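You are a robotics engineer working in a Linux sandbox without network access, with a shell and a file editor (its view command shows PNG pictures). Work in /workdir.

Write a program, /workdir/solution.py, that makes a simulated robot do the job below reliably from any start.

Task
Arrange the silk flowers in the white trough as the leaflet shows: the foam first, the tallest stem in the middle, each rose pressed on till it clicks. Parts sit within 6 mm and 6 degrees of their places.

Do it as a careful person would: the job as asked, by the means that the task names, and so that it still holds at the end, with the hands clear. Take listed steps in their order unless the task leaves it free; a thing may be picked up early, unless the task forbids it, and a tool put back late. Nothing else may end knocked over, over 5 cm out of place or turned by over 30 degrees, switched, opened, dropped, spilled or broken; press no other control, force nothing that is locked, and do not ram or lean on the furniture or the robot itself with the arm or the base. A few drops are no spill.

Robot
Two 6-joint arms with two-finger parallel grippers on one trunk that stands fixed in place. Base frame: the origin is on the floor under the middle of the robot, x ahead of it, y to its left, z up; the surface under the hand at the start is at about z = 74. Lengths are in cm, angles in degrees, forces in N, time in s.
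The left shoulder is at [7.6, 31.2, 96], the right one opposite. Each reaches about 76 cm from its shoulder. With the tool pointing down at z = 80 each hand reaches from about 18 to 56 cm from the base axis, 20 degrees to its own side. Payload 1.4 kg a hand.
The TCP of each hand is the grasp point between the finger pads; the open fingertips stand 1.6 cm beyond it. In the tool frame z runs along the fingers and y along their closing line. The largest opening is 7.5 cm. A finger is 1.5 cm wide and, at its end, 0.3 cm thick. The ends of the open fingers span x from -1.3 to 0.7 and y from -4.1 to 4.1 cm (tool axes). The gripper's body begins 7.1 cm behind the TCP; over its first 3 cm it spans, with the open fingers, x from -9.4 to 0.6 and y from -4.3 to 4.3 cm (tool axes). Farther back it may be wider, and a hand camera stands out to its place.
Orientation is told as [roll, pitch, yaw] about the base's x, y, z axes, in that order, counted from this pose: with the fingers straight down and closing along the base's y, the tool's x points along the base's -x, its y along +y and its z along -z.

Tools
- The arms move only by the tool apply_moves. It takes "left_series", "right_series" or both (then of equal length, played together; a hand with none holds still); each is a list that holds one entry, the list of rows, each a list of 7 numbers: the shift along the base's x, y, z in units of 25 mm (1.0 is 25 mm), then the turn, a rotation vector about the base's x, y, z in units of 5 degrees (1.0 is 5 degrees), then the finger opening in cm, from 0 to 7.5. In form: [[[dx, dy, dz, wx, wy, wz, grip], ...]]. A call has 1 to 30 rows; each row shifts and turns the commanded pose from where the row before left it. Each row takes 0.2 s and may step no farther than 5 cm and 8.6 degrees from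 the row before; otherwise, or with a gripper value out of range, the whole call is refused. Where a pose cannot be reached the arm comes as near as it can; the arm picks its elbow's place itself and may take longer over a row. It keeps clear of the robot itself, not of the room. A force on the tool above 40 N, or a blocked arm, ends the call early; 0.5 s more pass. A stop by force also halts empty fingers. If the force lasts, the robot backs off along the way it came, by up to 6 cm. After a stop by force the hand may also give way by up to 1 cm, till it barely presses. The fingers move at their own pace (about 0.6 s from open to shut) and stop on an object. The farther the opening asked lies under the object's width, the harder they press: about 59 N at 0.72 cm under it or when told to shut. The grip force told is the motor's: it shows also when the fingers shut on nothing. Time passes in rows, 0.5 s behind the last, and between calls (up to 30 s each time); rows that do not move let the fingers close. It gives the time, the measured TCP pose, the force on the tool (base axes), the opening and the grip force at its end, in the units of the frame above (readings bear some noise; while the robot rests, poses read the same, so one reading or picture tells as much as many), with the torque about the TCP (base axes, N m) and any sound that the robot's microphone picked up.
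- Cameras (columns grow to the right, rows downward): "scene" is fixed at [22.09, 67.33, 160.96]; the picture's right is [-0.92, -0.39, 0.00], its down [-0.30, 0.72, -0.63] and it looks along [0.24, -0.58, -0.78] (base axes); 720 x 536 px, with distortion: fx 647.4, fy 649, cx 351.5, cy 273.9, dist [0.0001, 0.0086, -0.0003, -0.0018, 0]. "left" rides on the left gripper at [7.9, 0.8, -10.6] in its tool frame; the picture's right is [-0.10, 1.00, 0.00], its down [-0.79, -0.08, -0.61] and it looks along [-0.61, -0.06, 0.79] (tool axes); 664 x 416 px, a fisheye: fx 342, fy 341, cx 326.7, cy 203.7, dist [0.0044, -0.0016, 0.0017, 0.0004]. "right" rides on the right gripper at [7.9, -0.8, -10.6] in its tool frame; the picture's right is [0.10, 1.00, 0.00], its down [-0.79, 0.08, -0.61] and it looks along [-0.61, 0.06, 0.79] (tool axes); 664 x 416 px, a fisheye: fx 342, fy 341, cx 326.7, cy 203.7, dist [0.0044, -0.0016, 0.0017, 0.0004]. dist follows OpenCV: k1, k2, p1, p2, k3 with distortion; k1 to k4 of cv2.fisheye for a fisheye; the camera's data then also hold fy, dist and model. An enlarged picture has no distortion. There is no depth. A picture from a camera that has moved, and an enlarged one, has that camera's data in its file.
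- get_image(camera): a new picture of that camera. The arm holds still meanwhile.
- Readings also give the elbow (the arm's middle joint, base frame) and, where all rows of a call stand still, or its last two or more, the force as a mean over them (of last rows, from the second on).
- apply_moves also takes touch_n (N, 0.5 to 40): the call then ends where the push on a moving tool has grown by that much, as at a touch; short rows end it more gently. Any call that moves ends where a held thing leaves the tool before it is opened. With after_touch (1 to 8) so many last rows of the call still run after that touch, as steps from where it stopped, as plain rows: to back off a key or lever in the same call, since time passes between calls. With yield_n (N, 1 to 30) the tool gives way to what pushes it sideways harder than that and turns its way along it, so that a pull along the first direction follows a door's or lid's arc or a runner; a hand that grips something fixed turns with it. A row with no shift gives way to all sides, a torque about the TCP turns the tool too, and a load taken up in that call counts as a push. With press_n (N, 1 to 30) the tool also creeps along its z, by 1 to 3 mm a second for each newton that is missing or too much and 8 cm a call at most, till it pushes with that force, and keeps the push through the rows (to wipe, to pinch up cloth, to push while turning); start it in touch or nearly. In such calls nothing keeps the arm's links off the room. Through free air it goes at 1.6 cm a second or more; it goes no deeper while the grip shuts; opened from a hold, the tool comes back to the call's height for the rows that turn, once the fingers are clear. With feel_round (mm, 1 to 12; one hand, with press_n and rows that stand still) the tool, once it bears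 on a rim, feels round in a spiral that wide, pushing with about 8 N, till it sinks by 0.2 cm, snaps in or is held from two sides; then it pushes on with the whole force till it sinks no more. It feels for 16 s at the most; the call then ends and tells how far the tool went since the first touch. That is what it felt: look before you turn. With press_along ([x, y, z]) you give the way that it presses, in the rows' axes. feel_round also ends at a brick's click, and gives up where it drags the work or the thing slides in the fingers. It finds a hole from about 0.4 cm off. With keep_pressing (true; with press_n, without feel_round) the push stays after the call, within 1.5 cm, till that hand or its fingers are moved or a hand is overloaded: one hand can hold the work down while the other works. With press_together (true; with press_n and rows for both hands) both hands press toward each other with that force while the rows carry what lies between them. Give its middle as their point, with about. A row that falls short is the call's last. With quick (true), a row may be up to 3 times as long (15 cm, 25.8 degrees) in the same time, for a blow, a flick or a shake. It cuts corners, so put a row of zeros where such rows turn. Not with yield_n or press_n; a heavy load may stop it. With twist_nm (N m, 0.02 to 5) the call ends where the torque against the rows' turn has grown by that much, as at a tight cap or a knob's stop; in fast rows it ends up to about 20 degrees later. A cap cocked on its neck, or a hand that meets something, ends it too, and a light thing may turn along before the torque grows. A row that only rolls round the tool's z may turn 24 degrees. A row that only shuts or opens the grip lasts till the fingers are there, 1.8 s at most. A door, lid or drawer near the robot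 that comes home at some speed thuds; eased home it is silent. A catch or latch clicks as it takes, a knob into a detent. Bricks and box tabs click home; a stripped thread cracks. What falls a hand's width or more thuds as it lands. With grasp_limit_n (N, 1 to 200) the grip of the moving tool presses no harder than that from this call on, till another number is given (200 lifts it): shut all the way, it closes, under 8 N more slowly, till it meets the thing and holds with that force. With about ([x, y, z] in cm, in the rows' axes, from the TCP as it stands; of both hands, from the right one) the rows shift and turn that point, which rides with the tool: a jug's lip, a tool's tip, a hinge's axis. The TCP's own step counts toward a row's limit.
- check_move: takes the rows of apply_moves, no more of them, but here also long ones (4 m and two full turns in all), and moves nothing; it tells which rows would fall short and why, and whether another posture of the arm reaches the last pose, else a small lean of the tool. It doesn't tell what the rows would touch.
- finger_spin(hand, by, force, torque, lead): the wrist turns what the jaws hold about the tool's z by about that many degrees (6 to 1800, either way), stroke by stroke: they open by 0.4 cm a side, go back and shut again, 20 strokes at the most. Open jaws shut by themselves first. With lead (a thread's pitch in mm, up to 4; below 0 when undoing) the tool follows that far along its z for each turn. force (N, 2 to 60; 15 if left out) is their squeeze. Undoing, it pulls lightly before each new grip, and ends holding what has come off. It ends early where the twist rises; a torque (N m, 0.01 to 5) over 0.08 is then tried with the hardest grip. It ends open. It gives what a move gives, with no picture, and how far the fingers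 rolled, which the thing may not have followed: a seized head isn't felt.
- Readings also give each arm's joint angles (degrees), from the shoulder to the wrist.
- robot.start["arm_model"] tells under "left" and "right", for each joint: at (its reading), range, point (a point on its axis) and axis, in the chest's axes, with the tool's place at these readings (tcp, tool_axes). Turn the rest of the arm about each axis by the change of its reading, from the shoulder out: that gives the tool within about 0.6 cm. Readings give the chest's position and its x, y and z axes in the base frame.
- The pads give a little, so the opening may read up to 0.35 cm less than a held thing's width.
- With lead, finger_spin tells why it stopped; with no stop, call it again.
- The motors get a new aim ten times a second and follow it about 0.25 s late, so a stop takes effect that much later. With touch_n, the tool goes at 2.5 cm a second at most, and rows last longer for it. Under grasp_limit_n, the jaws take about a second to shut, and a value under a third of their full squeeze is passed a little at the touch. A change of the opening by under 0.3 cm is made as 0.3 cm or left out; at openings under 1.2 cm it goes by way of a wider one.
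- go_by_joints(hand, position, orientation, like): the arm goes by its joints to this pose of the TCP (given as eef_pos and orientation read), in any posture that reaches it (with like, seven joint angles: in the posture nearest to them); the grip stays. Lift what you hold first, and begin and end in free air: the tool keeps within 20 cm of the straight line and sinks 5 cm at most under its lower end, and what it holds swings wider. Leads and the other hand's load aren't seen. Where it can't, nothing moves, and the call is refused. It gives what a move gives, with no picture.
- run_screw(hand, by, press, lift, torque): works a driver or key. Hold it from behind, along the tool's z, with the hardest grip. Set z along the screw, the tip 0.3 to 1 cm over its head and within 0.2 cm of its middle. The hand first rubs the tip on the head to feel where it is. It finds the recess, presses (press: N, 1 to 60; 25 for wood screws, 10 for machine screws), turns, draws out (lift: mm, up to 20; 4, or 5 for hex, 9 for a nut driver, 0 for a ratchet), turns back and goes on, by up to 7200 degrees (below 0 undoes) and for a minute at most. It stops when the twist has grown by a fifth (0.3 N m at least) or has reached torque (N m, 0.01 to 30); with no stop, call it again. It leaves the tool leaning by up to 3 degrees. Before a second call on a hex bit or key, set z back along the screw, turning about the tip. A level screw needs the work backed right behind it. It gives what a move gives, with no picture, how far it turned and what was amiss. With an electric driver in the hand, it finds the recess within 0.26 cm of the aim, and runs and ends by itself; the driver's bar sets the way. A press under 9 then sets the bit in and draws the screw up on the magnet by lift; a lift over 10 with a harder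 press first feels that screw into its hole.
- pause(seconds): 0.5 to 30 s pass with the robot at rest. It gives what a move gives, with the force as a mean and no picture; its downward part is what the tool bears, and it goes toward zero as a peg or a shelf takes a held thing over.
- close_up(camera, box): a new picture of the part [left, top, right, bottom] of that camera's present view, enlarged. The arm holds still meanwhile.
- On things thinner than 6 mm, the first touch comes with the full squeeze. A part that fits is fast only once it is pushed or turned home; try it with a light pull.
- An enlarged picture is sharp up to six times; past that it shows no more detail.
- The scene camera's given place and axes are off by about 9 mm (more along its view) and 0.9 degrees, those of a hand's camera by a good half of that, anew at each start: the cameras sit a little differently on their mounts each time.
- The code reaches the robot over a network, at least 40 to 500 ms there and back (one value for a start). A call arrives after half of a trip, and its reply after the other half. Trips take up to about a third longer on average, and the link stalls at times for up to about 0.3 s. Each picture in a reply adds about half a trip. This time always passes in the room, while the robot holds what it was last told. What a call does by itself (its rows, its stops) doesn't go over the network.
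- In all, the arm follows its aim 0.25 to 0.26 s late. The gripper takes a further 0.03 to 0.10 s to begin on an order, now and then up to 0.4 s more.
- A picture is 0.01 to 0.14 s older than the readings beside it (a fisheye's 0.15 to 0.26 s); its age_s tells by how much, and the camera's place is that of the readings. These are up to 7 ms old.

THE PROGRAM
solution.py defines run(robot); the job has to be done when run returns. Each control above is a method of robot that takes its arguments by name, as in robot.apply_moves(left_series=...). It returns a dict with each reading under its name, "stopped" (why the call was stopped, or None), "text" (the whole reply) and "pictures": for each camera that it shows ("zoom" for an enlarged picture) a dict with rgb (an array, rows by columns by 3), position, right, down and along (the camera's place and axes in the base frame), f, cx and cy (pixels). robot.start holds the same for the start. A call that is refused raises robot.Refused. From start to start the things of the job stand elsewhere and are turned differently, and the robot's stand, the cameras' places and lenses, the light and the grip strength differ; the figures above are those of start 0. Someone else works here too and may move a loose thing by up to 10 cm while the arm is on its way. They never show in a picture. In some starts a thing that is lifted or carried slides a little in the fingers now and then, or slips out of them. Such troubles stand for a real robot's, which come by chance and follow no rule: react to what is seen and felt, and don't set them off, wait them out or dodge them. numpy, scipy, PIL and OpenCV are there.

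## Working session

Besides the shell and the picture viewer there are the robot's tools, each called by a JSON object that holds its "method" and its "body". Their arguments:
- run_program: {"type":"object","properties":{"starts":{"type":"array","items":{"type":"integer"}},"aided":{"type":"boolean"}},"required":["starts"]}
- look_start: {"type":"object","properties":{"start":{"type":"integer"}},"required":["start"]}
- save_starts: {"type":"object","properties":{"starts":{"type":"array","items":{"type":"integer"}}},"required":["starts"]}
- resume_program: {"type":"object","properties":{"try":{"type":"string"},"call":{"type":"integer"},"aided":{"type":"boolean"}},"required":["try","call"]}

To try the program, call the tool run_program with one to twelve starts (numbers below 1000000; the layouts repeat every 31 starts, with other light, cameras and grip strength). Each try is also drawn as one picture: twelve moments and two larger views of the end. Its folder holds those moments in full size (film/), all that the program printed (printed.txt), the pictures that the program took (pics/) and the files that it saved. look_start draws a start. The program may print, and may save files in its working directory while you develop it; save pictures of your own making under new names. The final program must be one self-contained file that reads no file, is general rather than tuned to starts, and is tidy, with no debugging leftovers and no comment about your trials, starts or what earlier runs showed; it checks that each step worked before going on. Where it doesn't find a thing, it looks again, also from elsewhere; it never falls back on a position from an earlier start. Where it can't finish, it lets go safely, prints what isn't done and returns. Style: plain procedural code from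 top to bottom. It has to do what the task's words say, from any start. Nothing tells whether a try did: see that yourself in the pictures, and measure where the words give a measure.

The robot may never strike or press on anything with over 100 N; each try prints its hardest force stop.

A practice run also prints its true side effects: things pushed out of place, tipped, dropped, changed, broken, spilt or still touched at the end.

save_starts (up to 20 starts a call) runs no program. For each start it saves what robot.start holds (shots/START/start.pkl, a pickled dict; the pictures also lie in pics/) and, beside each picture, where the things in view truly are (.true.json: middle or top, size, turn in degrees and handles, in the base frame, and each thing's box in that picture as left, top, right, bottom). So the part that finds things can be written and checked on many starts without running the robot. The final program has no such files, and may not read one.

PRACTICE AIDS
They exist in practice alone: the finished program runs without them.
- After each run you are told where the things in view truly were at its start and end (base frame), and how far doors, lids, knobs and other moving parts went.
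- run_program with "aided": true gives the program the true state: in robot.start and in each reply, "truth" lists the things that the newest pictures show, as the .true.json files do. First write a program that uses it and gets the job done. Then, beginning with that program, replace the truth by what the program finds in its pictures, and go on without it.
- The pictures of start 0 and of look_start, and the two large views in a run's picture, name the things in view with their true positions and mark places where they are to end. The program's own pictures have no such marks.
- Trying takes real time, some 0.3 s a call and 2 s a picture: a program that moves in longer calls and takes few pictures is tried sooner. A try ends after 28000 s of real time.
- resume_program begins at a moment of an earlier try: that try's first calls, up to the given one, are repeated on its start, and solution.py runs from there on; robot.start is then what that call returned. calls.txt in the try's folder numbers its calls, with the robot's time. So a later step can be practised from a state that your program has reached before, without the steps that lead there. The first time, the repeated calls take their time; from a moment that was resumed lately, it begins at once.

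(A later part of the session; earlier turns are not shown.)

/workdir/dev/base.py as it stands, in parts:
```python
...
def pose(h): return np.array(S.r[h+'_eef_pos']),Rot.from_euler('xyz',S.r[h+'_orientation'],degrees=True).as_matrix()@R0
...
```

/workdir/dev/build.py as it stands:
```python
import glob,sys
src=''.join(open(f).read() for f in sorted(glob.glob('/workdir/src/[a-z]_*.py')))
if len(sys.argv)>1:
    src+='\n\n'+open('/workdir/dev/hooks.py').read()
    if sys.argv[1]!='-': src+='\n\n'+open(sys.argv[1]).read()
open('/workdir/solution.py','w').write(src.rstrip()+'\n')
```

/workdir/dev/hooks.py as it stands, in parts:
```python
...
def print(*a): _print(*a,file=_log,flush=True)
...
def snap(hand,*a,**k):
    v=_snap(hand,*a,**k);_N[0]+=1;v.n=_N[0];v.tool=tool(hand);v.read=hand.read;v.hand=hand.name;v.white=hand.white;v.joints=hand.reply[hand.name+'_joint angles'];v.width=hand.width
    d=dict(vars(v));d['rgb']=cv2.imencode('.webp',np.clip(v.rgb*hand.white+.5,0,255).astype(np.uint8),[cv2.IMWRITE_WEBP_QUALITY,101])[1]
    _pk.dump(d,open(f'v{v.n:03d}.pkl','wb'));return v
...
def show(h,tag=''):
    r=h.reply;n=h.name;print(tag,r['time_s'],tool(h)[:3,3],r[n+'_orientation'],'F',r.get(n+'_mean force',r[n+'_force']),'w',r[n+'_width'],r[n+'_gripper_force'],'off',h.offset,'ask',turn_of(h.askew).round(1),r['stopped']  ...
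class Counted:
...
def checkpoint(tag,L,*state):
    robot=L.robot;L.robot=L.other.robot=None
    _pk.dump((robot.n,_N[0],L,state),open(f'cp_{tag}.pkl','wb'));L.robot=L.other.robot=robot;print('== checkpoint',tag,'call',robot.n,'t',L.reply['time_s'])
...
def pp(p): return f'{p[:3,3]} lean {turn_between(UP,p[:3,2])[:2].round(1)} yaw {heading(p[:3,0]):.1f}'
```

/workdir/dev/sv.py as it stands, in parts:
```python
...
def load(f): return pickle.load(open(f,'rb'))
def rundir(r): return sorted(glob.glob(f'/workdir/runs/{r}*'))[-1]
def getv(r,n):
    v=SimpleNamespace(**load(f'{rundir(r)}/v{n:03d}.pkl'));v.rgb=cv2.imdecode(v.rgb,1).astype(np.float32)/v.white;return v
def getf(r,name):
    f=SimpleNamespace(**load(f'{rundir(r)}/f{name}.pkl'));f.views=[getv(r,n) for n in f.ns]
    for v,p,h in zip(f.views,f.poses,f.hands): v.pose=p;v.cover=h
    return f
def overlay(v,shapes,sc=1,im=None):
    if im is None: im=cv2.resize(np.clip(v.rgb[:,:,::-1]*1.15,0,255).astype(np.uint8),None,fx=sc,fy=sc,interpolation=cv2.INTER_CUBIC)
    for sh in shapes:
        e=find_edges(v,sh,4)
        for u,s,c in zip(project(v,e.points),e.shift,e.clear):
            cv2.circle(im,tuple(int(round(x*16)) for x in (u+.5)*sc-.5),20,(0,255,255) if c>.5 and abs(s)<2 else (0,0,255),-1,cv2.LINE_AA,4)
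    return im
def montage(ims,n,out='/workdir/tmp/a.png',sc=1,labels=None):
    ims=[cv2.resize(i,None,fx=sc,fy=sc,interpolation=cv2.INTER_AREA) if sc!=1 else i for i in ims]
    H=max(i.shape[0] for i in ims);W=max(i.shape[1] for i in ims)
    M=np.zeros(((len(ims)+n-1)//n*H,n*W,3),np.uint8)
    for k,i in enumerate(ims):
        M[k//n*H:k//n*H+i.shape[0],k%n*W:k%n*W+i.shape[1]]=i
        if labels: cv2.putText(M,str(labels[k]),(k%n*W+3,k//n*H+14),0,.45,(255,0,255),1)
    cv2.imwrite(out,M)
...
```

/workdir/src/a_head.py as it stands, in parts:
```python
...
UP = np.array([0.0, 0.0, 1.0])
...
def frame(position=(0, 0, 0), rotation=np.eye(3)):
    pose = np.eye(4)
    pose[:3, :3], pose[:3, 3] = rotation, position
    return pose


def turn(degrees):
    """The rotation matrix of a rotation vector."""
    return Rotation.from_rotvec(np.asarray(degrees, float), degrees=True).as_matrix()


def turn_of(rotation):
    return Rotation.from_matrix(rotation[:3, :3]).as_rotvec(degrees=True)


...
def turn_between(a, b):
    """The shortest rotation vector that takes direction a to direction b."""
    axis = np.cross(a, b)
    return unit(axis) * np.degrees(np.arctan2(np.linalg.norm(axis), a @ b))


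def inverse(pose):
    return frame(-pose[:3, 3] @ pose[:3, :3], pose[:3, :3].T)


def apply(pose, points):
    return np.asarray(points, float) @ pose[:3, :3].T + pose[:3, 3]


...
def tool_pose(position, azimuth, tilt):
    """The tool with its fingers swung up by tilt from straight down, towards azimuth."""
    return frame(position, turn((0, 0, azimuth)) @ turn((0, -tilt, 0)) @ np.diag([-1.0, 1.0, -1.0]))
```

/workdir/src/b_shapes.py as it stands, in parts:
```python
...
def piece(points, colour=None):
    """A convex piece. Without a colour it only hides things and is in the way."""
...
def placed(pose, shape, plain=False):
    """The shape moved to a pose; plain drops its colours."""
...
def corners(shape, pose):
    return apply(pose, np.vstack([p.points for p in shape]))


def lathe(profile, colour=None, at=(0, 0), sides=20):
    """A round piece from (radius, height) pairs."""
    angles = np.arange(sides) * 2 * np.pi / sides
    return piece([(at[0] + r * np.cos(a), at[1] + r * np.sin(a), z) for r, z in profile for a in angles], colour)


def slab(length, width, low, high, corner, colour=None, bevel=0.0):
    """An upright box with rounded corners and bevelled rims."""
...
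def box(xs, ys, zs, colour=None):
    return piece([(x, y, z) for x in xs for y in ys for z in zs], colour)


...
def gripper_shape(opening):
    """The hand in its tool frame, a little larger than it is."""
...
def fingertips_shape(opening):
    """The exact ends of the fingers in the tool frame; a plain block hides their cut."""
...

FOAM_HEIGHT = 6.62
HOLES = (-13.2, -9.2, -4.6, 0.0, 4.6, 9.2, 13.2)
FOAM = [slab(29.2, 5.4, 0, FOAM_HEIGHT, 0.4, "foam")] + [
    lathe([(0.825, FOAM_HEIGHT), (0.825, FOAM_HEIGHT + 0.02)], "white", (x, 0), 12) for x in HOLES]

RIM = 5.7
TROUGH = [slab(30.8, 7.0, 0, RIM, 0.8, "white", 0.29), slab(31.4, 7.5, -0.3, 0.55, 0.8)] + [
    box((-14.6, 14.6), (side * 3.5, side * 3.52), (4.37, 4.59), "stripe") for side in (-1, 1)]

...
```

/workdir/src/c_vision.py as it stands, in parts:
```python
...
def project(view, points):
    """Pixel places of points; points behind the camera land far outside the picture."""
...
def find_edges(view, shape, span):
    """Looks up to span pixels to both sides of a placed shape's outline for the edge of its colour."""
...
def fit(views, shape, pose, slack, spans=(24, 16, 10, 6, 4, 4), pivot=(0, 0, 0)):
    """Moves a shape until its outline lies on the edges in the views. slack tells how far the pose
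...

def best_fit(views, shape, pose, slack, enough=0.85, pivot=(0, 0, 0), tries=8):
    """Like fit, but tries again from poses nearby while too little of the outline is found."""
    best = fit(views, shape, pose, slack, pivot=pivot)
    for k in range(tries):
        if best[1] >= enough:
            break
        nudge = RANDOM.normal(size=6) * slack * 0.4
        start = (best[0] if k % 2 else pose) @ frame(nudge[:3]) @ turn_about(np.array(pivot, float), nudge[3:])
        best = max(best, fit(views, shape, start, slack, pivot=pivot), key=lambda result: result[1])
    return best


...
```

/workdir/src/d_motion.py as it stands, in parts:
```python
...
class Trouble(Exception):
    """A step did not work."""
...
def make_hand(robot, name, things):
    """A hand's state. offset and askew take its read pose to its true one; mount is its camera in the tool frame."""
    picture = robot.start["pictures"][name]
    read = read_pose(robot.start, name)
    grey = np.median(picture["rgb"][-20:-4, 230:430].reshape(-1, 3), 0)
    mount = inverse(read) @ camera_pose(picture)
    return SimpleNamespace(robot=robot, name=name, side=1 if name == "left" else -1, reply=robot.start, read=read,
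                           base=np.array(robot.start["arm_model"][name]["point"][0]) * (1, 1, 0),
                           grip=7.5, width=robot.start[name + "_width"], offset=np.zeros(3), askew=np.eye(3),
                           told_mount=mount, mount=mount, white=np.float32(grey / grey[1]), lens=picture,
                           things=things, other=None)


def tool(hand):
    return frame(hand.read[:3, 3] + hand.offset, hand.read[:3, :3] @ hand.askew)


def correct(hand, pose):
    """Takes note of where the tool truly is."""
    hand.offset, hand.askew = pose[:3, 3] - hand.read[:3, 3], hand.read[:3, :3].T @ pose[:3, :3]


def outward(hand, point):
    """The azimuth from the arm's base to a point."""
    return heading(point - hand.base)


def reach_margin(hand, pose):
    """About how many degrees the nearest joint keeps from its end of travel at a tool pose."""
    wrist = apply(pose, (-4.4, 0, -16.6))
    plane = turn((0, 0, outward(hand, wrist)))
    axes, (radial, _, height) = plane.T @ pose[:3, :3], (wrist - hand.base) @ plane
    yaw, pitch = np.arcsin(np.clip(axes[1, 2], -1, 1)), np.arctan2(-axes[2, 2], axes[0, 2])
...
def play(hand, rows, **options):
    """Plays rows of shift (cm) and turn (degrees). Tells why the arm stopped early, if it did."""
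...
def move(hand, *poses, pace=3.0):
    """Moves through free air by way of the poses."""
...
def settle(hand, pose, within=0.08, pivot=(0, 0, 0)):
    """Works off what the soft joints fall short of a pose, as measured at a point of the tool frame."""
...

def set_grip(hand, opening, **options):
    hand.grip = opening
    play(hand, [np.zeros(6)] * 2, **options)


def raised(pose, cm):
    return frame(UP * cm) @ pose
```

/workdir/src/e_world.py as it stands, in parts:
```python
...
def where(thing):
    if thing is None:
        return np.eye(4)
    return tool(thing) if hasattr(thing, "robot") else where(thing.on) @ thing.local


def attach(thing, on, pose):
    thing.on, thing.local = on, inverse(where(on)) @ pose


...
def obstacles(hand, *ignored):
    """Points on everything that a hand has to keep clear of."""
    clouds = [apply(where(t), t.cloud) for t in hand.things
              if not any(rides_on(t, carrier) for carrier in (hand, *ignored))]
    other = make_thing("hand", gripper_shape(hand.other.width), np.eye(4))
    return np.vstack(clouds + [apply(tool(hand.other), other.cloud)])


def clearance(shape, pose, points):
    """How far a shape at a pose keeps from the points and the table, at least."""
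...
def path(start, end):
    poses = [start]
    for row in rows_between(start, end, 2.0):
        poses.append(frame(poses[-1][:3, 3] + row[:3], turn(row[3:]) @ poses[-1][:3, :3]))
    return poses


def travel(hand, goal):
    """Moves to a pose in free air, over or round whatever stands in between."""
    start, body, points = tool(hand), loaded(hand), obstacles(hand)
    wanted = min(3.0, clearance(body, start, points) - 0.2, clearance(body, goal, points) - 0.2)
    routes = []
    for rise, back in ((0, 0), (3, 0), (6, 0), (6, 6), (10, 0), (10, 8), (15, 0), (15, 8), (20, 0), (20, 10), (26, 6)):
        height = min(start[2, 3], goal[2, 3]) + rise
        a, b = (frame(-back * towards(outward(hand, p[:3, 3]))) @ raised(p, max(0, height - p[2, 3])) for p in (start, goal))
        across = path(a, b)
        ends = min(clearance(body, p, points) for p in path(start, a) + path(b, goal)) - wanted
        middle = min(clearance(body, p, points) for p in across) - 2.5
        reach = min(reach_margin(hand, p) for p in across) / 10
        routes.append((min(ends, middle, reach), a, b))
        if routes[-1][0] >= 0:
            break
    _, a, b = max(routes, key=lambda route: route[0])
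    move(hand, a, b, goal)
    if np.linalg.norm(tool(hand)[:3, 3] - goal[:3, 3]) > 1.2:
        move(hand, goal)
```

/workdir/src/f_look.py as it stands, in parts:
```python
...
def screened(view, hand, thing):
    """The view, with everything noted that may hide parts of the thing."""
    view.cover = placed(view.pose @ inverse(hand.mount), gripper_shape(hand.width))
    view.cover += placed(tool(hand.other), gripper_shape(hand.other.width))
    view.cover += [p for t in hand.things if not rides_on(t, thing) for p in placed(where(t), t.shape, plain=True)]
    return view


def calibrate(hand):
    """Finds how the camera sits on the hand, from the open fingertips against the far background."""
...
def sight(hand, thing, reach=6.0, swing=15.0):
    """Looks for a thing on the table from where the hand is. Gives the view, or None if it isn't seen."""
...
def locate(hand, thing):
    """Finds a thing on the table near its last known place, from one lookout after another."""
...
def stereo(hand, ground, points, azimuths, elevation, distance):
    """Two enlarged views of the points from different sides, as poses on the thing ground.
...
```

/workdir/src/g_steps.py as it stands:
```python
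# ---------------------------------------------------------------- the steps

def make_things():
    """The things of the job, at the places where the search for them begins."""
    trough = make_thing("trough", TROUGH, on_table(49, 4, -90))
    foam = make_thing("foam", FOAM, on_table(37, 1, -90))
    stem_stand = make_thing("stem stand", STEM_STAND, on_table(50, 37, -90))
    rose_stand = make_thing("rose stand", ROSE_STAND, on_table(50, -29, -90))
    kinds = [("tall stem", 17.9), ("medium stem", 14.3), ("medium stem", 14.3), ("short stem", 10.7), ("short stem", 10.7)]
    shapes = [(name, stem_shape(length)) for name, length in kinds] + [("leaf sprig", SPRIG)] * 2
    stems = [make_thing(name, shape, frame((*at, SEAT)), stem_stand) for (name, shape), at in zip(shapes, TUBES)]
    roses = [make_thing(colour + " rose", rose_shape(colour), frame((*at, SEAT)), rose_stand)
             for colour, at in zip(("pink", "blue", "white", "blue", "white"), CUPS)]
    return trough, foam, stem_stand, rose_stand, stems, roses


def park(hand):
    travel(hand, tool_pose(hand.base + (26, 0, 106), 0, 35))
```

View /workdir/tmp/a.png

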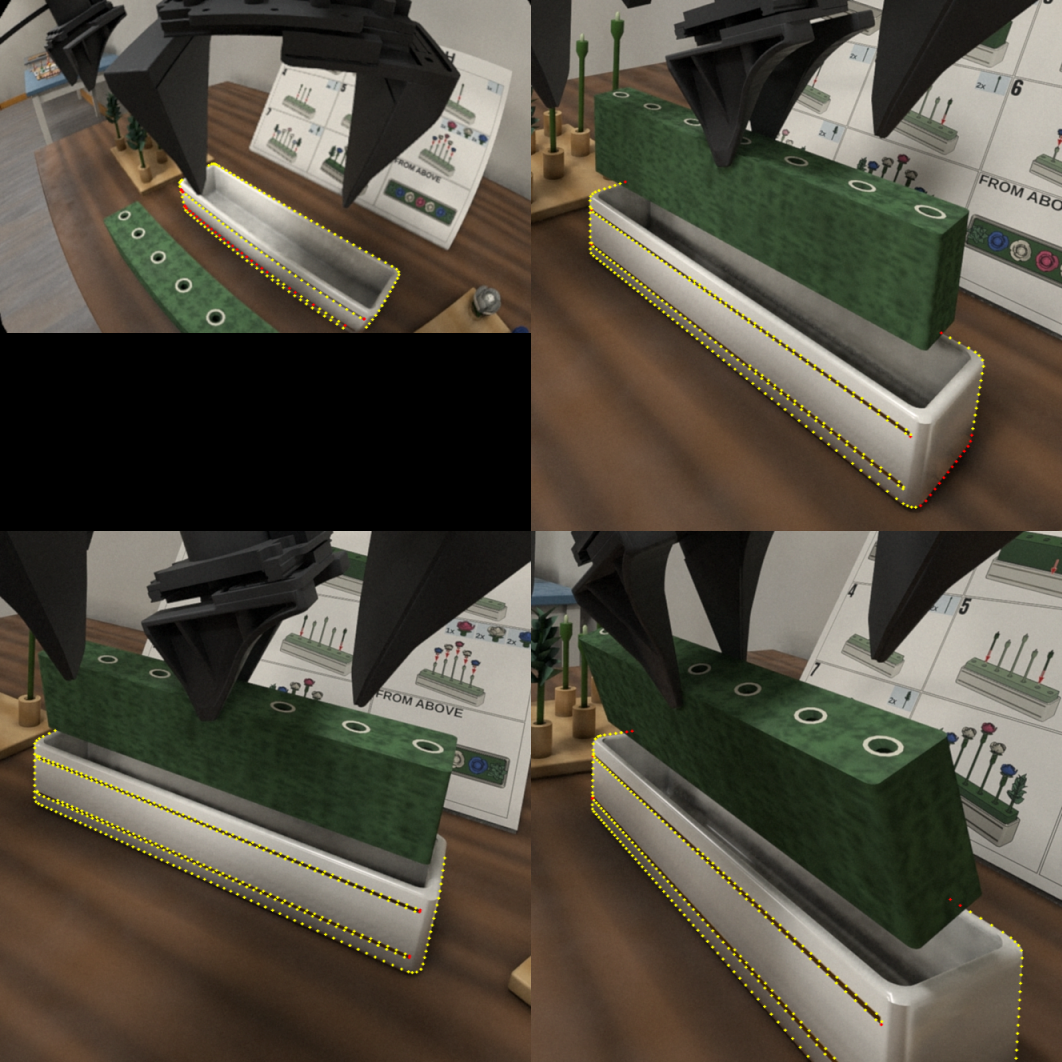

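```bash
cd /workdir; python3 - <<'E'
def sub(f,a,b):
    s=open(f).read();assert a in s,(f,a);open(f,'w').write(s.replace(a,b,1))
sub('src/b_shapes.py','''TROUGH = [slab(30.8, 7.0, 0, RIM, 0.8, "white", 0.29), slab(31.4, 7.5, -0.3, 0.55, 0.8)] + [
    box((-14.6, 14.6), (side * 3.5, side * 3.52), (4.37, 4.59), "stripe") for side in (-1, 1)]''','''TROUGH = [slab(30.8, 7.0, 0, RIM, 0.8, "white", 0.29)] + [
    box((-14.6, 14.6), (side * 3.5, side * 3.52), (z - 0.11, z + 0.11), "stripe") for side in (-1, 1) for z in (1.27, 4.48)]''')
sub('src/b_shapes.py','''FOAM_HEIGHT = 6.62
HOLES = (-13.2, -9.2, -4.6, 0.0, 4.6, 9.2, 13.2)
FOAM = [slab(29.2, 5.4, 0, FOAM_HEIGHT, 0.4, "foam")] + [
    lathe([(0.825, FOAM_HEIGHT), (0.825, FOAM_HEIGHT + 0.02)], "white", (x, 0), 12) for x in HOLES]
''','''def foam_shape(width=5.4):
    """The foam block, which narrows in a grip, with the white rings round its holes."""
    return [slab(29.2, width, 0, FOAM_HEIGHT, 0.4, "foam")] + [
        lathe([(0.825, FOAM_HEIGHT), (0.825, FOAM_HEIGHT + 0.02)], "white", (x, 0), 12) for x in HOLES]


FOAM_HEIGHT = 6.62
HOLES = (-13.2, -9.2, -4.6, 0.0, 4.6, 9.2, 13.2)
FOAM = foam_shape()
''')
E
cat > tmp/t5.py <<'E'
import sys;sys.path.insert(0,'/workdir/dev')
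from sv import *
ims=[]
for nm,ns in (('010_1',(9,10)),('012_1',(11,12))):
    F=getf('013',nm);T0=None
    for v,n in zip(F.views,ns):
        f=getf('013',f'{n:03d}_0');p,q=best_fit(f.views,TROUGH,f.guess,(1.5,1.5,1.5,3,3,3),.9,tries=6)
        if T0 is None: T0=v.pose@inverse(f.views[0].pose)@p
        v.pose=T0@inverse(p)@f.views[0].pose
    for w in (3.6,3.8,3.9,4.0,4.1,4.3):
        sh=foam_shape(w);p,q=best_fit(F.views,sh,F.guess,(1.5,1.5,1.5,8,5,5),.9,tries=3)
        r=[np.sqrt(np.average((e.shift*e.pixel)**2,weights=e.share*e.clear)) for e in (find_edges(v,placed(p,sh),4) for v in F.views)]
        d=inverse(T0)@p;print(w,round(q,2),np.round(r,3)*10,d[:3,3],turn_of(d))
        if w==3.9: ims+=[overlay(v,[placed(p,sh)])[::-1,::-1][:450] for v in F.views]
montage(ims[:2],2)
E
python3 tmp/t5.py
```

```text
3.6 0.95 [0.37 0.49] [-0.62 -0.47  7.79] [ 1.26 -0.21  2.53]
3.8 0.91 [0.53 0.51] [-0.75 -0.24  7.68] [ 1.28 -0.05  2.76]
3.9 0.85 [0.68 0.63] [-0.82 -0.13  7.62] [1.05 0.06 2.87]
4.0 0.84 [0.89 0.7 ] [-0.88 -0.03  7.58] [0.9  0.17 2.98]
4.1 0.82 [1.1  0.81] [-0.94  0.06  7.53] [0.48 0.22 3.05]
4.3 0.58 [1.19 1.2 ] [-0.95 -0.1   7.52] [-5.32 -0.28  2.57]
3.6 0.8 [0.71 0.52] [ 0.   -0.77  7.09] [ 9.01 -0.05  0.1 ]
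3.8 0.8 [0.6  0.73] [-0.   -0.53  7.11] [13.31 -0.09  0.01]
3.9 0.77 [0.56 0.63] [-0.01 -0.42  7.11] [14.65 -0.09  0.01]
4.0 0.73 [0.66 0.92] [-0.18 -0.22  6.97] [13.85  0.21  0.28]
4.1 0.73 [0.77 1.23] [-0.29 -0.06  6.87] [13.3   0.39  0.44]
4.3 0.48 [1.12 1.04] [-0.48  0.25  6.69] [12.8   0.57  0.64]
```

View /workdir/tmp/a.png

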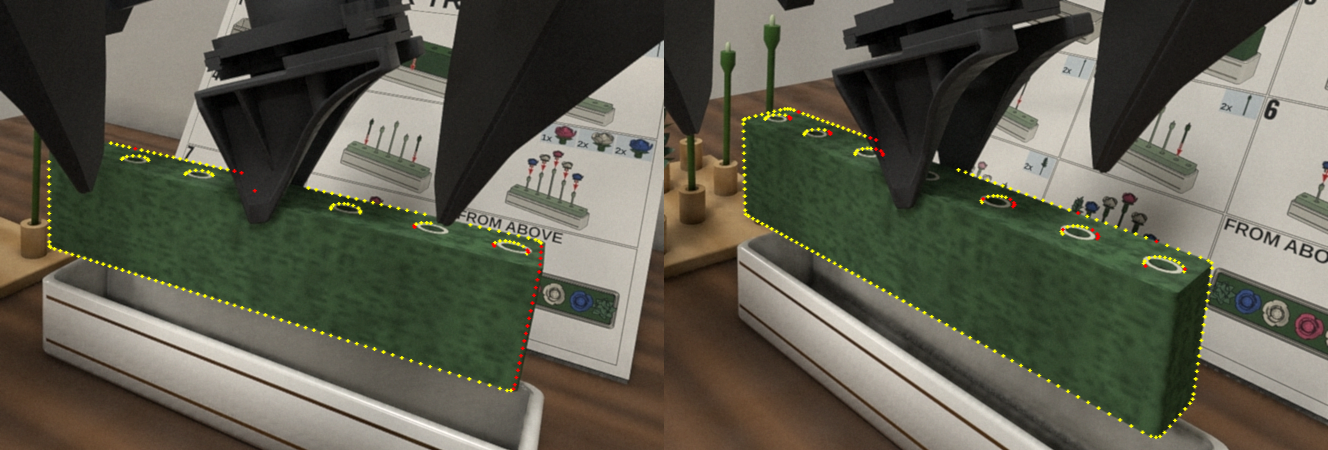

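```bash
cd /workdir; python3 - <<'E'
def sub(f,a,b):
    s=open(f).read();assert a in s,(f,a);open(f,'w').write(s.replace(a,b,1))
s=open('src/b_shapes.py').read()
i=s.index('def foam_shape');j=s.index('RIM = 5.7')
s=s[:i]+'''FOAM_WIDTH, FOAM_HEIGHT = 5.4, 6.62
HOLES = (-13.2, -9.2, -4.6, 0.0, 4.6, 9.2, 13.2)
FOAM = [slab(29.2, FOAM_WIDTH, 0, FOAM_HEIGHT, 0.4, "foam")] + [
    lathe([(0.825, FOAM_HEIGHT), (0.825, FOAM_HEIGHT + 0.02)], "white", (x, 0), 12) for x in HOLES]

'''+s[j:]
open('src/b_shapes.py','w').write(s)
sub('src/d_motion.py','''    hand.offset, hand.askew = pose[:3, 3] - hand.read[:3, 3], hand.read[:3, :3].T @ pose[:3, :3]
''','''    hand.offset, hand.askew = pose[:3, 3] - hand.read[:3, 3], hand.read[:3, :3].T @ pose[:3, :3]
    hand.errors.append((pose, hand.offset, hand.askew))


def recall(hand, goal):
    """Takes on the errors that the arm last showed in the posture nearest to a pose."""
    def unlike(k):
        pose = hand.errors[k][0]
        return np.linalg.norm(pose[:3, 3] - goal[:3, 3]) + np.linalg.norm(turn_of(goal @ inverse(pose))) / 3 - 0.1 * k

    if hand.errors:
        _, hand.offset, hand.askew = hand.errors[min(range(len(hand.errors)), key=unlike)]
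''')
sub('src/d_motion.py','things=things, other=None)','errors=[], things=things, other=None)')
sub('src/d_motion.py','''def set_grip(hand, opening, **options):
    hand.grip = opening
    play(hand, [np.zeros(6)] * 2, **options)
''','''def open_to(hand, opening):
    hand.grip = opening
    play(hand, [np.zeros(6)] * 3)


def shut(hand, force):
    hand.grip = 0
    for _ in range(5):
        before = hand.width
        play(hand, [np.zeros(6)] * 4, grasp_limit_n=force)
        if abs(hand.width - before) < 0.05:
            break
''')
sub('src/e_world.py','''    _, a, b = max(routes, key=lambda route: route[0])
    move(hand, a, b, goal)
''','''    _, a, b = max(routes, key=lambda route: route[0])
    recall(hand, goal)
    move(hand, a @ inverse(start) @ tool(hand), b, goal)
''')
sub('src/c_vision.py','''def best_fit(views, shape, pose, slack, enough=0.85, pivot=(0, 0, 0), tries=8):
    """Like fit, but tries again from poses nearby while too little of the outline is found."""
    best = fit(views, shape, pose, slack, pivot=pivot)
''','''def best_fit(views, shape, pose, slack, enough=0.85, pivot=(0, 0, 0), tries=8):
    """Like fit, but tries again from farther out and from poses nearby while too little of the outline is found."""
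    best = fit(views, shape, pose, slack, pivot=pivot)
    if best[1] < enough:
        best = max(best, fit(views, shape, pose, slack, (60, 40, 24, 16, 10, 6, 4, 4), pivot), key=lambda result: result[1])
''')
E
cat >> src/g_steps.py <<'E'
def hold(hand, thing, pose):
    """Moves the held thing to a pose close by."""
    goal = pose @ inverse(thing.local)
    move(hand, goal, pace=1.0)
    settle(hand, goal, pivot=thing.local[:3, 3])


def lower(hand, cm, touch, pace=0.25):
    """Goes straight down till the hand meets something. Tells how far it went."""
    top = tool(hand)[2, 3]
    count = int(cm / pace) + 1
    play(hand, [(0, 0, -cm / count, 0, 0, 0)] * count, touch_n=touch)
    return top - tool(hand)[2, 3]


def take_foam(hand, foam, trough):
    locate(hand, foam)
    grasps = [tool_pose((0, 0, FOAM_HEIGHT + 0.4), 0, tilt) for tilt in range(20, 50, 5)]
    grasp = max(grasps, key=lambda g: min(12, *(reach_margin(hand, raised(t.local, z) @ g) for t in (foam, trough) for z in (0, 9))))
    open_to(hand, 7.5)
    travel(hand, raised(foam.local, 3.5) @ grasp)
    if not sight(hand, foam):
        raise Trouble("the foam is not where it was")
    move(hand, raised(foam.local, 2) @ grasp, foam.local @ grasp, pace=1.0)
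    settle(hand, foam.local @ grasp, 0.15)
    shut(hand, 15)
    if not 3.0 < hand.width < FOAM_WIDTH:
        raise Trouble("the foam is not in the hand")
    attach(foam, hand, foam.local)
    move(hand, raised(tool(hand), 8), pace=1.5)


def put_foam(hand, foam, trough):
    eye = hand.other
    squashed = [piece(p.points * (1, hand.width / FOAM_WIDTH, 1), p.colour) for p in FOAM]
    travel(hand, raised(trough.local, RIM + 1.5) @ inverse(foam.local))
    for _ in range(5):
        points = np.r_[corners(TROUGH[:1], trough.local), corners(FOAM[:1], where(foam))][::7]
        views = [screened(view, eye, foam) for view in stereo(eye, trough, points, (15, 45), 35, 40)]
        pose, quality = best_fit(views, squashed, where(foam), (1.5, 1.5, 1.5, 4, 6, 4), 0.8)
        if quality < 0.6:
            raise Trouble("the foam is not seen over the trough")
        correct(hand, pose @ inverse(foam.local))
        off = inverse(trough.local) @ pose
        print('foam off', pp(off))
        hold(hand, foam, raised(trough.local, RIM + 0.7))
        if np.all(np.abs(off[:2, 3]) < (0.15, 0.3)) and np.linalg.norm(turn_of(off)) < 1.5:
            break
    for k in range(8):
        lower(hand, 1.0, 5);show(hand,'down');print(pp(inverse(trough.local)@where(foam)))
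        if hand.reply['stopped']: break
    open_to(hand, 7.0)
    attach(foam, trough, raised(trough.local, 0.5))
    move(hand, raised(tool(hand), 6))
    views = [screened(view, eye, foam) for view in stereo(eye, trough, points, (15, 45), 45, 36)]
    pose, quality = best_fit(views, FOAM, where(foam), (0.5, 0.5, 0.5, 2, 2, 2), 0.8)
    attach(foam, trough, pose)
    print('foam in', pp(foam.local))
    foam.fast = True


def ease(hand, poses, opening, points):
    """How easily the hand takes up the poses: the least of its clearance (cm) and its reach."""
    body = gripper_shape(opening)
    reach = min(reach_margin(hand, pose) for pose in poses) / 8
    return min(reach, 1.5) if reach < 0 else min(reach, 1.5, *(clearance(body, pose, points) for pose in poses))


def best_azimuth(hand, point, tilt, rise, opening, points):
    """The azimuth from which the hand best gets at a point, backs off it and lifts from it; with its merit."""
    options = []
    for swing in range(-60, 61, 10):
        azimuth = outward(hand, point) + swing
        pose = tool_pose(point, azimuth, tilt)
        poses = [pose, pose @ frame((0, 0, -2.5)), pose @ BACK_OFF, raised(pose, rise / 2), raised(pose, rise)]
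        options.append((ease(hand, poses, opening, points) - abs(swing) / 100, azimuth))
    return max(options)


BACK_OFF = frame((0, 0, -5))


def plan_grasp(hand, thing, height, goal, tilts, openings):
    """The azimuth and tilt at which to take an upright thing at a height, so that it can be set down at the goal."""
    points = obstacles(hand, thing)
    options = []
    for k, tilt in enumerate(tilts):
        here, azimuth = best_azimuth(hand, apply(where(thing), (0, 0, height)), tilt, 4.5, openings[0], points)
        there, _ = best_azimuth(hand, apply(goal, (0, 0, height)), tilt, 6.5, openings[1], points)
        options.append((min(here, there) + 0.1 * (here + there) - 0.05 * k, azimuth, tilt))
    print('plan', thing.name, np.round(max(options), 2))
    return max(options)[1:]


def grasp_on(thing, height, azimuth, tilt):
    """The tool pose on a thing, square to its axis."""
    pose = where(thing)
    return frame(pose[:3, 3], turn(turn_between(UP, pose[:3, 2]))) @ tool_pose((0, 0, height), azimuth, tilt)


E
cat > dev/x2.py <<'E'
def run(robot):
    robot=Counted(robot)
    trough,foam,stem_stand,rose_stand,stems,roses=S=make_things()
    things=[trough,foam,stem_stand,rose_stand,*stems,*roses]
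    L,R=make_hand(robot,'left',things),make_hand(robot,'right',things);L.other=R;R.other=L
    for h in (L,R): calibrate(h)
    for h,t in ((L,stem_stand),(R,rose_stand),(R,trough)):
        locate(h,t);print(t.name,pp(t.local));show(h)
    park(R)
    take_foam(L,foam,trough);show(L)
    put_foam(L,foam,trough)
    checkpoint('foam',L,S)
    stem=stems[0];H=16.4;hand=L;eye=R
    locate(L,stem_stand)
    goal=where(foam)@frame((0,0,FOAM_HEIGHT-4))
    az,tilt=plan_grasp(L,stem,H,goal,(35,40,30,45,50,55),(3.4,2.4))
    open_to(L,3.4);travel(L,grasp_on(stem,H,az,tilt)@BACK_OFF)
    for back in (2.0,0):
        v=screened(snap(L,apply(where(stem),[(0,0,H+2),(0,0,H-7)])),L,stem)
        pose,q=best_fit([v],stem.shape,where(stem),(.7,.7,.5,2,2,.01),pivot=(0,0,H));attach(stem,stem_stand,pose);print(pp(stem.local))
        G=grasp_on(stem,H,az,tilt)@frame((0,0,-back));move(L,G,pace=1);settle(L,G,.12);show(L)
    shut(L,200);show(L,'shut');attach(stem,L,where(stem))
    move(L,raised(tool(L),4.5),pace=1);show(L,'up')
    v=screened(snap(L,apply(where(stem),[(0,0,H+2),(0,0,H-7)])),L,stem)
    pose,q=best_fit([v],stem.shape,where(stem),(.7,.7,.5,2,2,.01),pivot=(0,0,H));attach(stem,L,pose)
    _,az=best_azimuth(L,apply(goal,(0,0,H)),tilt,6.5,2.4,obstacles(L))
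    hole=apply(where(foam),(0,0,FOAM_HEIGHT))
    travel(L,tool_pose(hole+UP*(H+2.5),az,tilt));show(L,'over')
    checkpoint('over',L,S)
    for k in range(3):
        pts=np.r_[apply(where(stem),[(0,0,z) for z in (0,4,8,12,15)]),apply(where(foam),[(x,0,FOAM_HEIGHT) for x in (-5,0,5)]),apply(trough.local,[(0,-3.5,0)])]
        views=[screened(v,R,stem) for v in stereo(R,trough,pts,(25,60),25,34)]
        pose,q=best_fit(views,stem.shape,where(stem),(1.2,1.2,1,4,4,.01),pivot=(0,0,H))
        correct(L,pose@inverse(stem.local));hole=apply(where(foam),(0,0,FOAM_HEIGHT));print('stem off',pose[:3,3]-hole,pp(pose));show(L)
        hold(L,stem,frame(hole+UP*.6,turn(turn_between(pose[:3,2],UP))@pose[:3,:3]))
    checkpoint('aligned',L,S)
    for k in range(8):
        lower(L,1.0,6);show(L,'down');print(where(stem)[:3,3]-hole,pp(where(stem)))
        if L.reply['stopped']: break
    open_to(L,2.4);attach(stem,foam,where(stem));move(L,tool(L)@BACK_OFF,pace=1.5)
    pts=np.r_[apply(where(stem),[(0,0,z) for z in (4,8,12,18)]),pts[-4:]]
    views=[screened(v,R,stem) for v in stereo(R,trough,pts,(25,60),25,34)]
    pose,q=best_fit(views,stem.shape,where(stem),(.5,.5,1,3,3,.01),pivot=(0,0,H));attach(stem,foam,pose);print('in foam',pp(stem.local))
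    checkpoint('stem',L,S)
E
python3 dev/build.py dev/x2.py
```

```text
(no output)
```

{"method": "run_program", "body": {"starts": [10]}}

```text
start 10: the program ran to its end; ended at 159 s after 107 calls; force stops 0; side effects: none; picture: runs/014_start10/film.png
truly, at the start (base frame, cm): white trough middle [49.7, 4.1, 76.9], turned -90.0 degrees; foam block middle [36.7, 4.1, 77.3], turned -90.0 degrees; short stem middle [51.0, 40.5, 80.7], turned -94.0 degrees; medium stem middle [56.0, 43.9, 82.5], turned -94.0 degrees; tall stem middle [55.4, 28.8, 84.3], turned -94.0 degrees; medium stem middle [55.9, 36.3, 82.5], turned -94.0 degrees; short stem middle [50.5, 33.0, 80.7], turned -94.0 degrees; leaf sprig middle [46.4, 44.7, 81.8], turned -94.0 degrees; leaf sprig middle [45.4, 29.7, 81.8], turned -94.0 degrees; blue silk rose middle [45.4, -29.3, 77.4], turned -118.0 degrees; white silk rose middle [50.4, -35.9, 77.4], turned -118.0 degrees; pink silk rose middle [48.6, -23.1, 77.4], turned -118.0 degrees; white silk rose middle [56.9, -23.6, 77.4], turned -118.0 degrees; blue silk rose middle [53.6, -29.7, 77.4], turned -118.0 degrees; flower head stand middle [50.1, -27.9, 75.1], turned -118.0 degrees; stem stand middle [51.2, 36.7, 76.1], turned -94.0 degrees
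truly, at the end (base frame, cm): white trough middle [49.7, 4.1, 76.9], turned -90.0 degrees; foam block middle [49.8, 4.2, 78.0], turned -90.0 degrees; short stem middle [51.0, 40.5, 80.7], turned -94.0 degrees; medium stem middle [56.0, 43.9, 82.5], turned -94.0 degrees; tall stem middle [50.0, 4.4, 86.7], turned -123.0 degrees; medium stem middle [55.9, 36.3, 82.5], turned -94.0 degrees; short stem middle [50.4, 33.0, 80.7], turned -94.0 degrees; leaf sprig middle [46.4, 44.7, 81.8], turned -94.0 degrees; leaf sprig middle [45.3, 29.7, 81.8], turned -94.0 degrees; blue silk rose middle [45.4, -29.3, 77.4], turned -118.0 degrees; white silk rose middle [50.4, -35.9, 77.4], turned -118.0 degrees; pink silk rose middle [48.6, -23.1, 77.4], turned -118.0 degrees; white silk rose middle [56.9, -23.6, 77.4], turned -118.0 degrees; blue silk rose middle [53.6, -29.7, 77.4], turned -118.0 degrees; flower head stand middle [50.1, -27.9, 75.1], turned -118.0 degrees; leaflet middle [76.1, 4.1, 87.3], turned -90.0 degrees
```

```bash
cd /workdir; tail -n +14 $(ls -d runs/* | tail -1)/log.txt | cut -c1-170
```

```text
   fit [6] 8 foam q 0.99 [36.82  4.33 73.99] moved [ 0.24 -0.54  0.46] [0.1 1.3 2.4] 0.0s
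   fit [7] 8 foam q 0.97 [36.59  4.33 74.03] moved [ 0.17 -0.2   0.03] [-1.5 -1.3  0.2] 0.0s
 39.2 [36.73  4.56 88.2 ] [-2.6, -23.7, -89.5] F [2.9, -0.8, -0.7] w 3.66 10.9 off [-0.03 -0.02  0.28] ask [-1.6 -0.8  0.7]  
   fit [8] 5 white q 0.99 [48.88  6.88 74.49] moved [-1.6  -0.22  0.49] [-0.7  1.6 -0.2] 0.0s
   fit [9] 5 white q 0.95 [49.13  4.86 74.01] moved [ 0.51 -0.25  0.01] [-0.7 -1.1  1.3] 0.0s
   fit [8, 9] 8 foam q 0.92 [48.65  6.04 81.56] moved [-0.9  -0.37 -0.21] [0.1 0.  1.3] 0.1s
foam off [-0.67 -0.77  7.56] lean [ 0.3 -0. ] yaw 2.6
   fit [10] 5 white q 0.95 [49.37  5.36 73.97] moved [ 0.03 -0.06 -0.03] [-0.  -0.1  0. ] 0.0s
   fit [11] 5 white q 1.00 [49.47  5.3  73.98] moved [ 0.06  0.   -0.02] [-0.   0.1 -0.5] 0.0s
   fit [10, 11] 8 foam q 0.96 [49.59  5.53 80.41] moved [-0.16  0.14 -0.06] [0.1 0.1 0.2] 0.1s
foam off [-0.1   0.13  6.41] lean [0.1 0.1] yaw 0.3
   !! call 44 apply_moves stopped: stopped in row 2 (left hand): the force on the tool changed by as much as was asked; the commanded pose now lies on the row's line, as 
down 69.2 [49.59  5.46 87.27] [-2.4, -24.5, -89.1] F [4.3, -1.9, 0.7] w 3.66 11.3 off [-0.32  1.    0.01] ask [-2.3 -0.7 -0.6] stopped in row 2 (left hand): the force on 
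[-0.12  0.02  6.31] lean [-0.3 -0. ] yaw 0.0
   fit [12] 13 white q 1.00 [49.67  5.11 74.  ] moved [ 0.33  0.2  -0.  ] [ 0.1 -0.3 -0.3] 0.0s
   fit [13] 13 white q 0.94 [49.55  5.71 73.74] moved [-0.25  0.07 -0.26] [ 0.1 -0.4 -0.3] 0.0s
   fit [12, 13] 8 foam q 0.93 [49.54  5.48 74.47] moved [ 0.07  0.04 -0.03] [0.3 0.7 0.5] 0.1s
foam in [0.07 0.04 0.47] lean [0.3 0.7] yaw 0.5
== checkpoint foam call 50 t 77.2
   fit [14] 27 wood q 0.96 [51.34 36.67 74.06] moved [-0.07 -0.05  0.06] [0.  0.1 0.2] 0.0s
plan tall stem [ 1.8  -1.34 35.  ]
   fit [15] 3 stem q 0.86 [56.32 28.58 74.91] moved [ 0.21  0.98 -0.39] [0.8 0.  0. ] 0.1s
[7.71 5.48 0.91] lean [0.8 0. ] yaw 0.0
 91.9 [54.96 28.65 92.9 ] [-0.1, -33.3, -1.4] F [-0.6, 0.2, 0.2] w 3.37 0.1 off [ 0.03 -0.01  0.22] ask [ 0.1 -2.4  0. ]  
   fit [16] 3 stem q 0.81 [56.31 28.63 74.73] moved [-0.05 -0.02 -0.19] [-1.   0.1  0. ] 0.3s
[7.66 5.46 0.73] lean [-0.2  0.1] yaw 0.0
 100.6 [56.47 28.59 91.34] [0.4, -32.8, -1.4] F [1.6, -1.0, 0.6] w 3.37 0.0 off [ 0.03 -0.01  0.22] ask [ 0.1 -2.4  0. ]  
shut 103.8 [56.47 28.62 91.46] [0.3, -32.8, -1.3] F [-0.16, -0.07, 0.16] w 1.22 58.1 off [ 0.03 -0.01  0.22] ask [ 0.1 -2.4  0. ]  
up 105.6 [56.44 28.65 95.75] [0.3, -32.6, -1.3] F [0.7, 0.4, -0.8] w 1.22 58.6 off [ 0.03 -0.01  0.22] ask [ 0.1 -2.4  0. ]  
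   fit [17] 3 stem q 0.91 [56.08 28.89 79.18] moved [-0.24 -0.11  0.15] [-0.4  0.8  0. ] 0.0s
over 109.8 [ 49.54   5.47 100.66] [-0.2, -33.2, -29.5] F [1.0, -0.2, 1.2] w 1.22 57.7 off [ 0.   -0.    0.31] ask [-0.2 -2.1  0.1]  
== checkpoint over call 69 t 109.8
   fit [18] 13 white q 0.97 [49.6   4.72 73.53] moved [ 0.84  0.09 -0.47] [ 0.4 -2.2 -0.1] 0.0s
   fit [19] 13 white q 1.00 [49.47  4.93 74.28] moved [ 0.61 -0.05  0.28] [ 0.1 -1.9 -1.8] 0.1s
   fit [18, 19] 3 stem q 0.94 [48.19  7.07 84.34] moved [-0.45 -1.76  0.25] [-1.5  1.4 -0. ] 0.1s
stem off [-1.3   1.55  3.25] [48.19  7.07 84.34] lean [2.9 0.6] yaw -122.1
 114.8 [ 48.44   6.21 100.89] [-0.2, -33.2, -29.5] F [0.8, -0.39, 0.4] w 1.22 57.8 off [-1.09  0.75  0.56] ask [-1.4 -0.6  0.9]  
   fit [20] 13 white q 1.00 [49.32  6.   73.99] moved [-0.33 -0.15 -0.01] [-0.   0.2 -0.2] 0.1s
   fit [21] 13 white q 0.98 [49.51  5.83 74.1 ] moved [-0.05  0.07  0.1 ] [0.  0.2 0.8] 0.1s
   fit [20, 21] 3 stem q 1.00 [49.42  5.61 81.65] moved [-0.04 -0.03 -0.04] [-0.   0.2  0. ] 0.1s
stem off [-0.08  0.01  0.56] [49.42  5.61 81.65] lean [0.1 0. ] yaw -122.0
 128.0 [49.52  5.55 98.23] [-3.0, -35.0, -27.9] F [-0.5, 0.22, -0.57] w 1.22 58.1 off [-1.11  0.76  0.53] ask [-1.5 -0.6  1. ]  
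   fit [22] 13 white q 0.98 [49.53  5.63 73.97] moved [ 0.13  0.04 -0.03] [-0. -0. -0.] 0.1s
   fit [23] 13 white q 1.00 [49.42  5.81 74.  ] moved [-0.08 -0.11 -0.  ] [-0.   0.  -0.1] 0.1s
   fit [22, 23] 3 stem q 1.00 [49.53  5.81 81.67] moved [-0.21 -0.06  0.01] [-0.  -0.2 -0. ] 0.1s
stem off [0.03 0.16 0.59] [49.53  5.81 81.67] lean [-0.2  0.1] yaw -122.0
 139.5 [49.66  5.84 98.25] [-3.1, -35.1, -27.8] F [0.25, 0.42, -0.04] w 1.22 58.6 off [-1.01  1.02  0.54] ask [-1.4 -0.6  0.8]  
== checkpoint aligned call 96 t 142.3
down 144.0 [49.65  5.63 97.32] [-2.7, -35.1, -28.2] F [-0.5, -0.6, -0.3] w 1.22 58.1 off [-1.01  1.02  0.54] ask [-1.4 -0.6  0.8]  
[ 0.07  0.04 -0.34] [49.57  5.69 80.74] lean [ 0.1 -0. ] yaw -122.1
down 145.7 [49.56  5.57 96.33] [-2.7, -35.1, -28.2] F [1.0, -0.3, 1.1] w 1.22 58.4 off [-1.01  1.02  0.54] ask [-1.4 -0.6  0.8]  
[-0.02 -0.02 -1.33] [49.48  5.63 79.75] lean [ 0.1 -0. ] yaw -122.1
down 147.4 [49.59  5.53 95.47] [-2.7, -35.3, -28.2] F [1.0, -0.8, 0.4] w 1.22 57.7 off [-1.01  1.02  0.54] ask [-1.4 -0.6  0.8]  
[ 0.06 -0.09 -2.19] [49.56  5.56 78.89] lean [ 0.  -0.2] yaw -122.1
down 149.0 [49.57  5.56 94.36] [-2.7, -35.3, -28.2] F [1.2, -0.5, 0.0] w 1.22 57.9 off [-1.01  1.02  0.54] ask [-1.4 -0.6  0.8]  
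[ 0.04 -0.06 -3.3 ] [49.54  5.59 77.78] lean [ 0.  -0.2] yaw -122.1
   !! call 101 apply_moves stopped: stopped in row 5 (left hand): the force on the tool changed by as much as was asked; the commanded pose now lies on the row's line, as
down 150.9 [49.65  5.56 94.08] [-2.8, -35.8, -28.1] F [1.6, -0.3, 1.6] w 1.22 57.9 off [-1.01  1.02  0.54] ask [-1.4 -0.6  0.8] stopped in row 5 (left hand): the force on
[ 0.24 -0.15 -3.58] [49.74  5.5  77.5 ] lean [-0.3 -0.6] yaw -122.1
   fit [24] 16 white q 1.00 [49.44  5.32 74.24] moved [ 0.49 -0.05  0.24] [ 0.5 -0.1 -0.3] 0.1s
   fit [25] 16 white q 0.98 [49.36  5.04 74.27] moved [ 0.8  -0.02  0.27] [ 0.4 -0.1  0.6] 0.1s
   fit [24, 25] 3 stem q 0.92 [49.4   5.5  77.42] moved [-0.01 -0.14 -0.18] [-0.9 -1.1  0. ] 0.1s
in foam [ 0.02 -0.04  2.95] lean [-1.3 -1.2] yaw -32.7
== checkpoint stem call 107 t 158.5
```

```bash
cd /workdir; cat > tmp/t6.py <<'E'
import sys;sys.path.insert(0,'/workdir/dev')
from sv import *
for nm in ('025_1','023_1','015_0','016_0','017_0'):
    f=getf('014',nm)
    for v in f.views:
        e=find_edges(v,placed(f.pose,f.shape),5);loc=apply(inverse(f.pose),e.points);o=e.outward@f.pose[:3,:3];out=[]
        for n,k in (('shaft',(e.index==0)&(abs(o[:,2])<.3)),('knob',(e.index==1)&(loc[:,2]>15.85)&(abs(o[:,2])<.2)),('cone',(e.index==1)&(loc[:,2]<15.8)),('top',(o[:,2]>.7)),('foot',o[:,2]<-.7)):
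            k=k&(e.clear>.5);out.append(f'{n} {k.sum()} {np.mean((e.shift*e.pixel)[k]) if k.any() else 0:.3f}')
        print(v.n,round(v.f),np.linalg.norm(v.pose[:3,3]-apply(f.pose,(0,0,16))).round(1),*out,sep=' | ')
E
python3 tmp/t6.py; python3 dev/sv.py 014 3 0.66 13 15 17 22 23 24
```

```text
24 | 910 | 36.6 | shaft 70 -0.004 | knob 8 -0.014 | cone 11 -0.001 | top 7 -0.151 | foot 1 -0.012
25 | 857 | 31.6 | shaft 74 -0.013 | knob 7 -0.020 | cone 10 -0.003 | top 5 -0.125 | foot 0 0.000
22 | 830 | 32.0 | shaft 98 -0.007 | knob 2 0.004 | cone 6 -0.022 | top 0 0.000 | foot 6 -0.033
23 | 875 | 36.4 | shaft 91 0.000 | knob 3 0.018 | cone 7 0.019 | top 0 0.000 | foot 5 0.037
15 | 1165 | 18.3 | shaft 78 -0.003 | knob 19 -0.018 | cone 16 0.004 | top 0 0.000 | foot 0 0.000
16 | 1014 | 14.8 | shaft 72 0.002 | knob 15 -0.023 | cone 16 0.000 | top 0 0.000 | foot 0 0.000
17 | 910 | 12.8 | shaft 72 0.002 | knob 0 0.000 | cone 16 -0.000 | top 0 0.000 | foot 0 0.000
```

View /workdir/tmp/a.png

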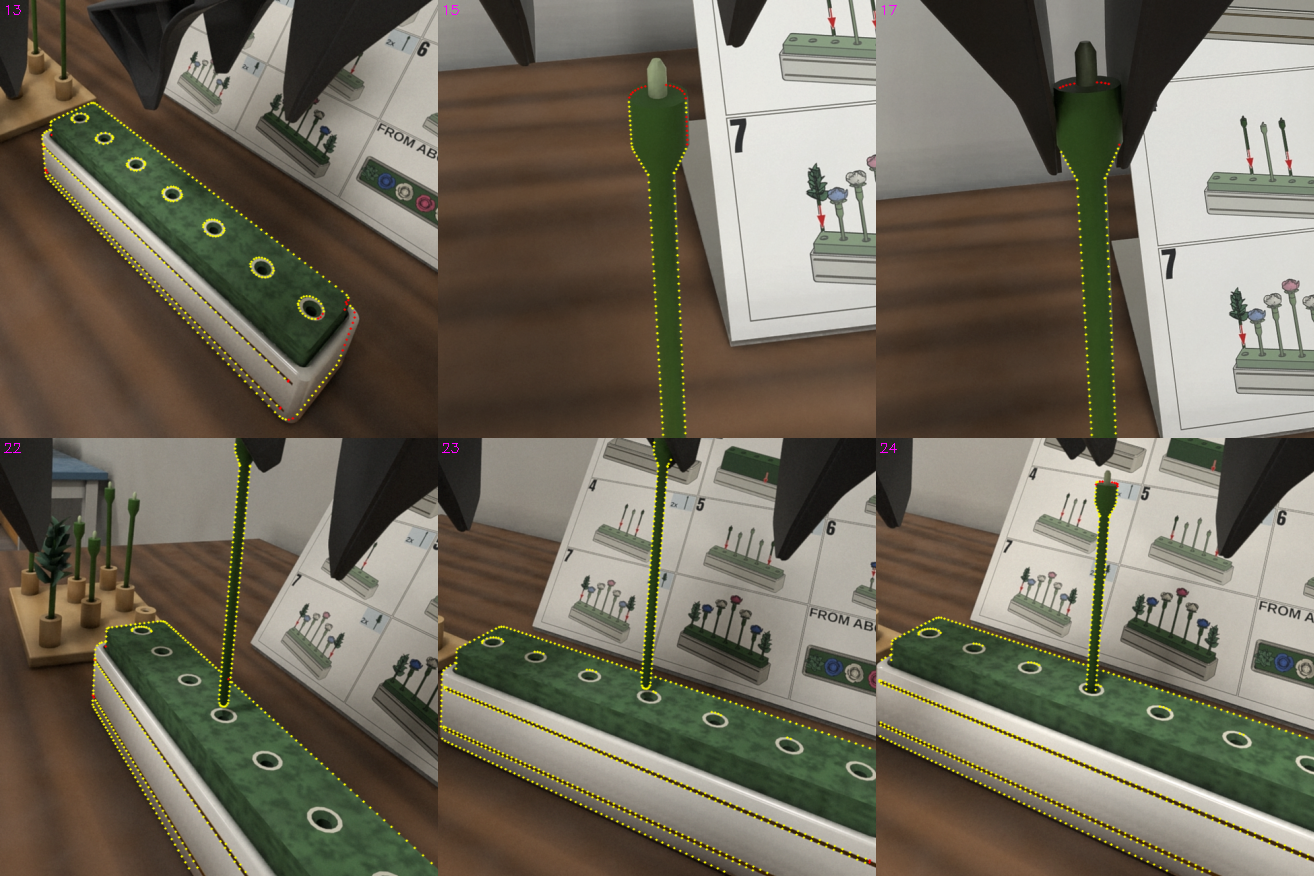

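```bash
cd /workdir; cat > tmp/t7.py <<'E'
import sys;sys.path.insert(0,'/workdir/dev')
from sv import *
n,_,L,S=load(rundir('014')+'/cp_aligned.pkl');stem=S[0][4][0]
f=getf('014','023_1');T=f.pose@inverse(stem.local)
print('knob in tool',apply(stem.local,(0,0,16.4)))
def draw(v,shape,sc):
    im=cv2.resize(np.clip(v.rgb[:,:,::-1]*1.5,0,255).astype(np.uint8),None,fx=sc,fy=sc,interpolation=cv2.INTER_CUBIC)
    for p in shape:
        if p.colour:
            for a,b in p.points[p.edges[:,:2]]:
                u=(project(v,np.array([a,b]))+.5)*sc-.5;cv2.line(im,tuple(u[0].round().astype(int)),tuple(u[1].round().astype(int)),(0,255,255),1)
    return im[::-1,::-1]
ims=[draw(v,placed(T,fingertips_shape(1.22)),3)[:330,800:1300] for v in f.views]
v=getv('014',17);ims.append(draw(v,placed(v.tool,fingertips_shape(1.22)),1)[:330,80:580])
montage(ims,3,sc=.9)
for r in ('014',):
  for nm in ('001_0','002_0'):
    f=getf(r,nm);v=f.views[0];print(v.f,f.q,(inverse(f.guess)@f.pose)[:3,3])
for n in (15,16):
    v=getv('014',n);v.cover=[];p,q=best_fit([v],fingertips_shape(v.width),v.tool,(.6,.6,.6,.1,.1,.6));print(n,q,(inverse(v.tool)@p)[:3,3])
E
python3 tmp/t7.py
```

```text
knob in tool [ 0.18 -0.02  0.09]
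718.3 0.9718689906393022 [ 0.54  0.2  -0.35]
719.0 0.9999999999999998 [ 0.03 -0.14 -0.03]
15 0.7657303019501309 [ 0.03  0.   -0.07]
16 0.7796209268717396 [ 0.03  0.   -0.06]
```

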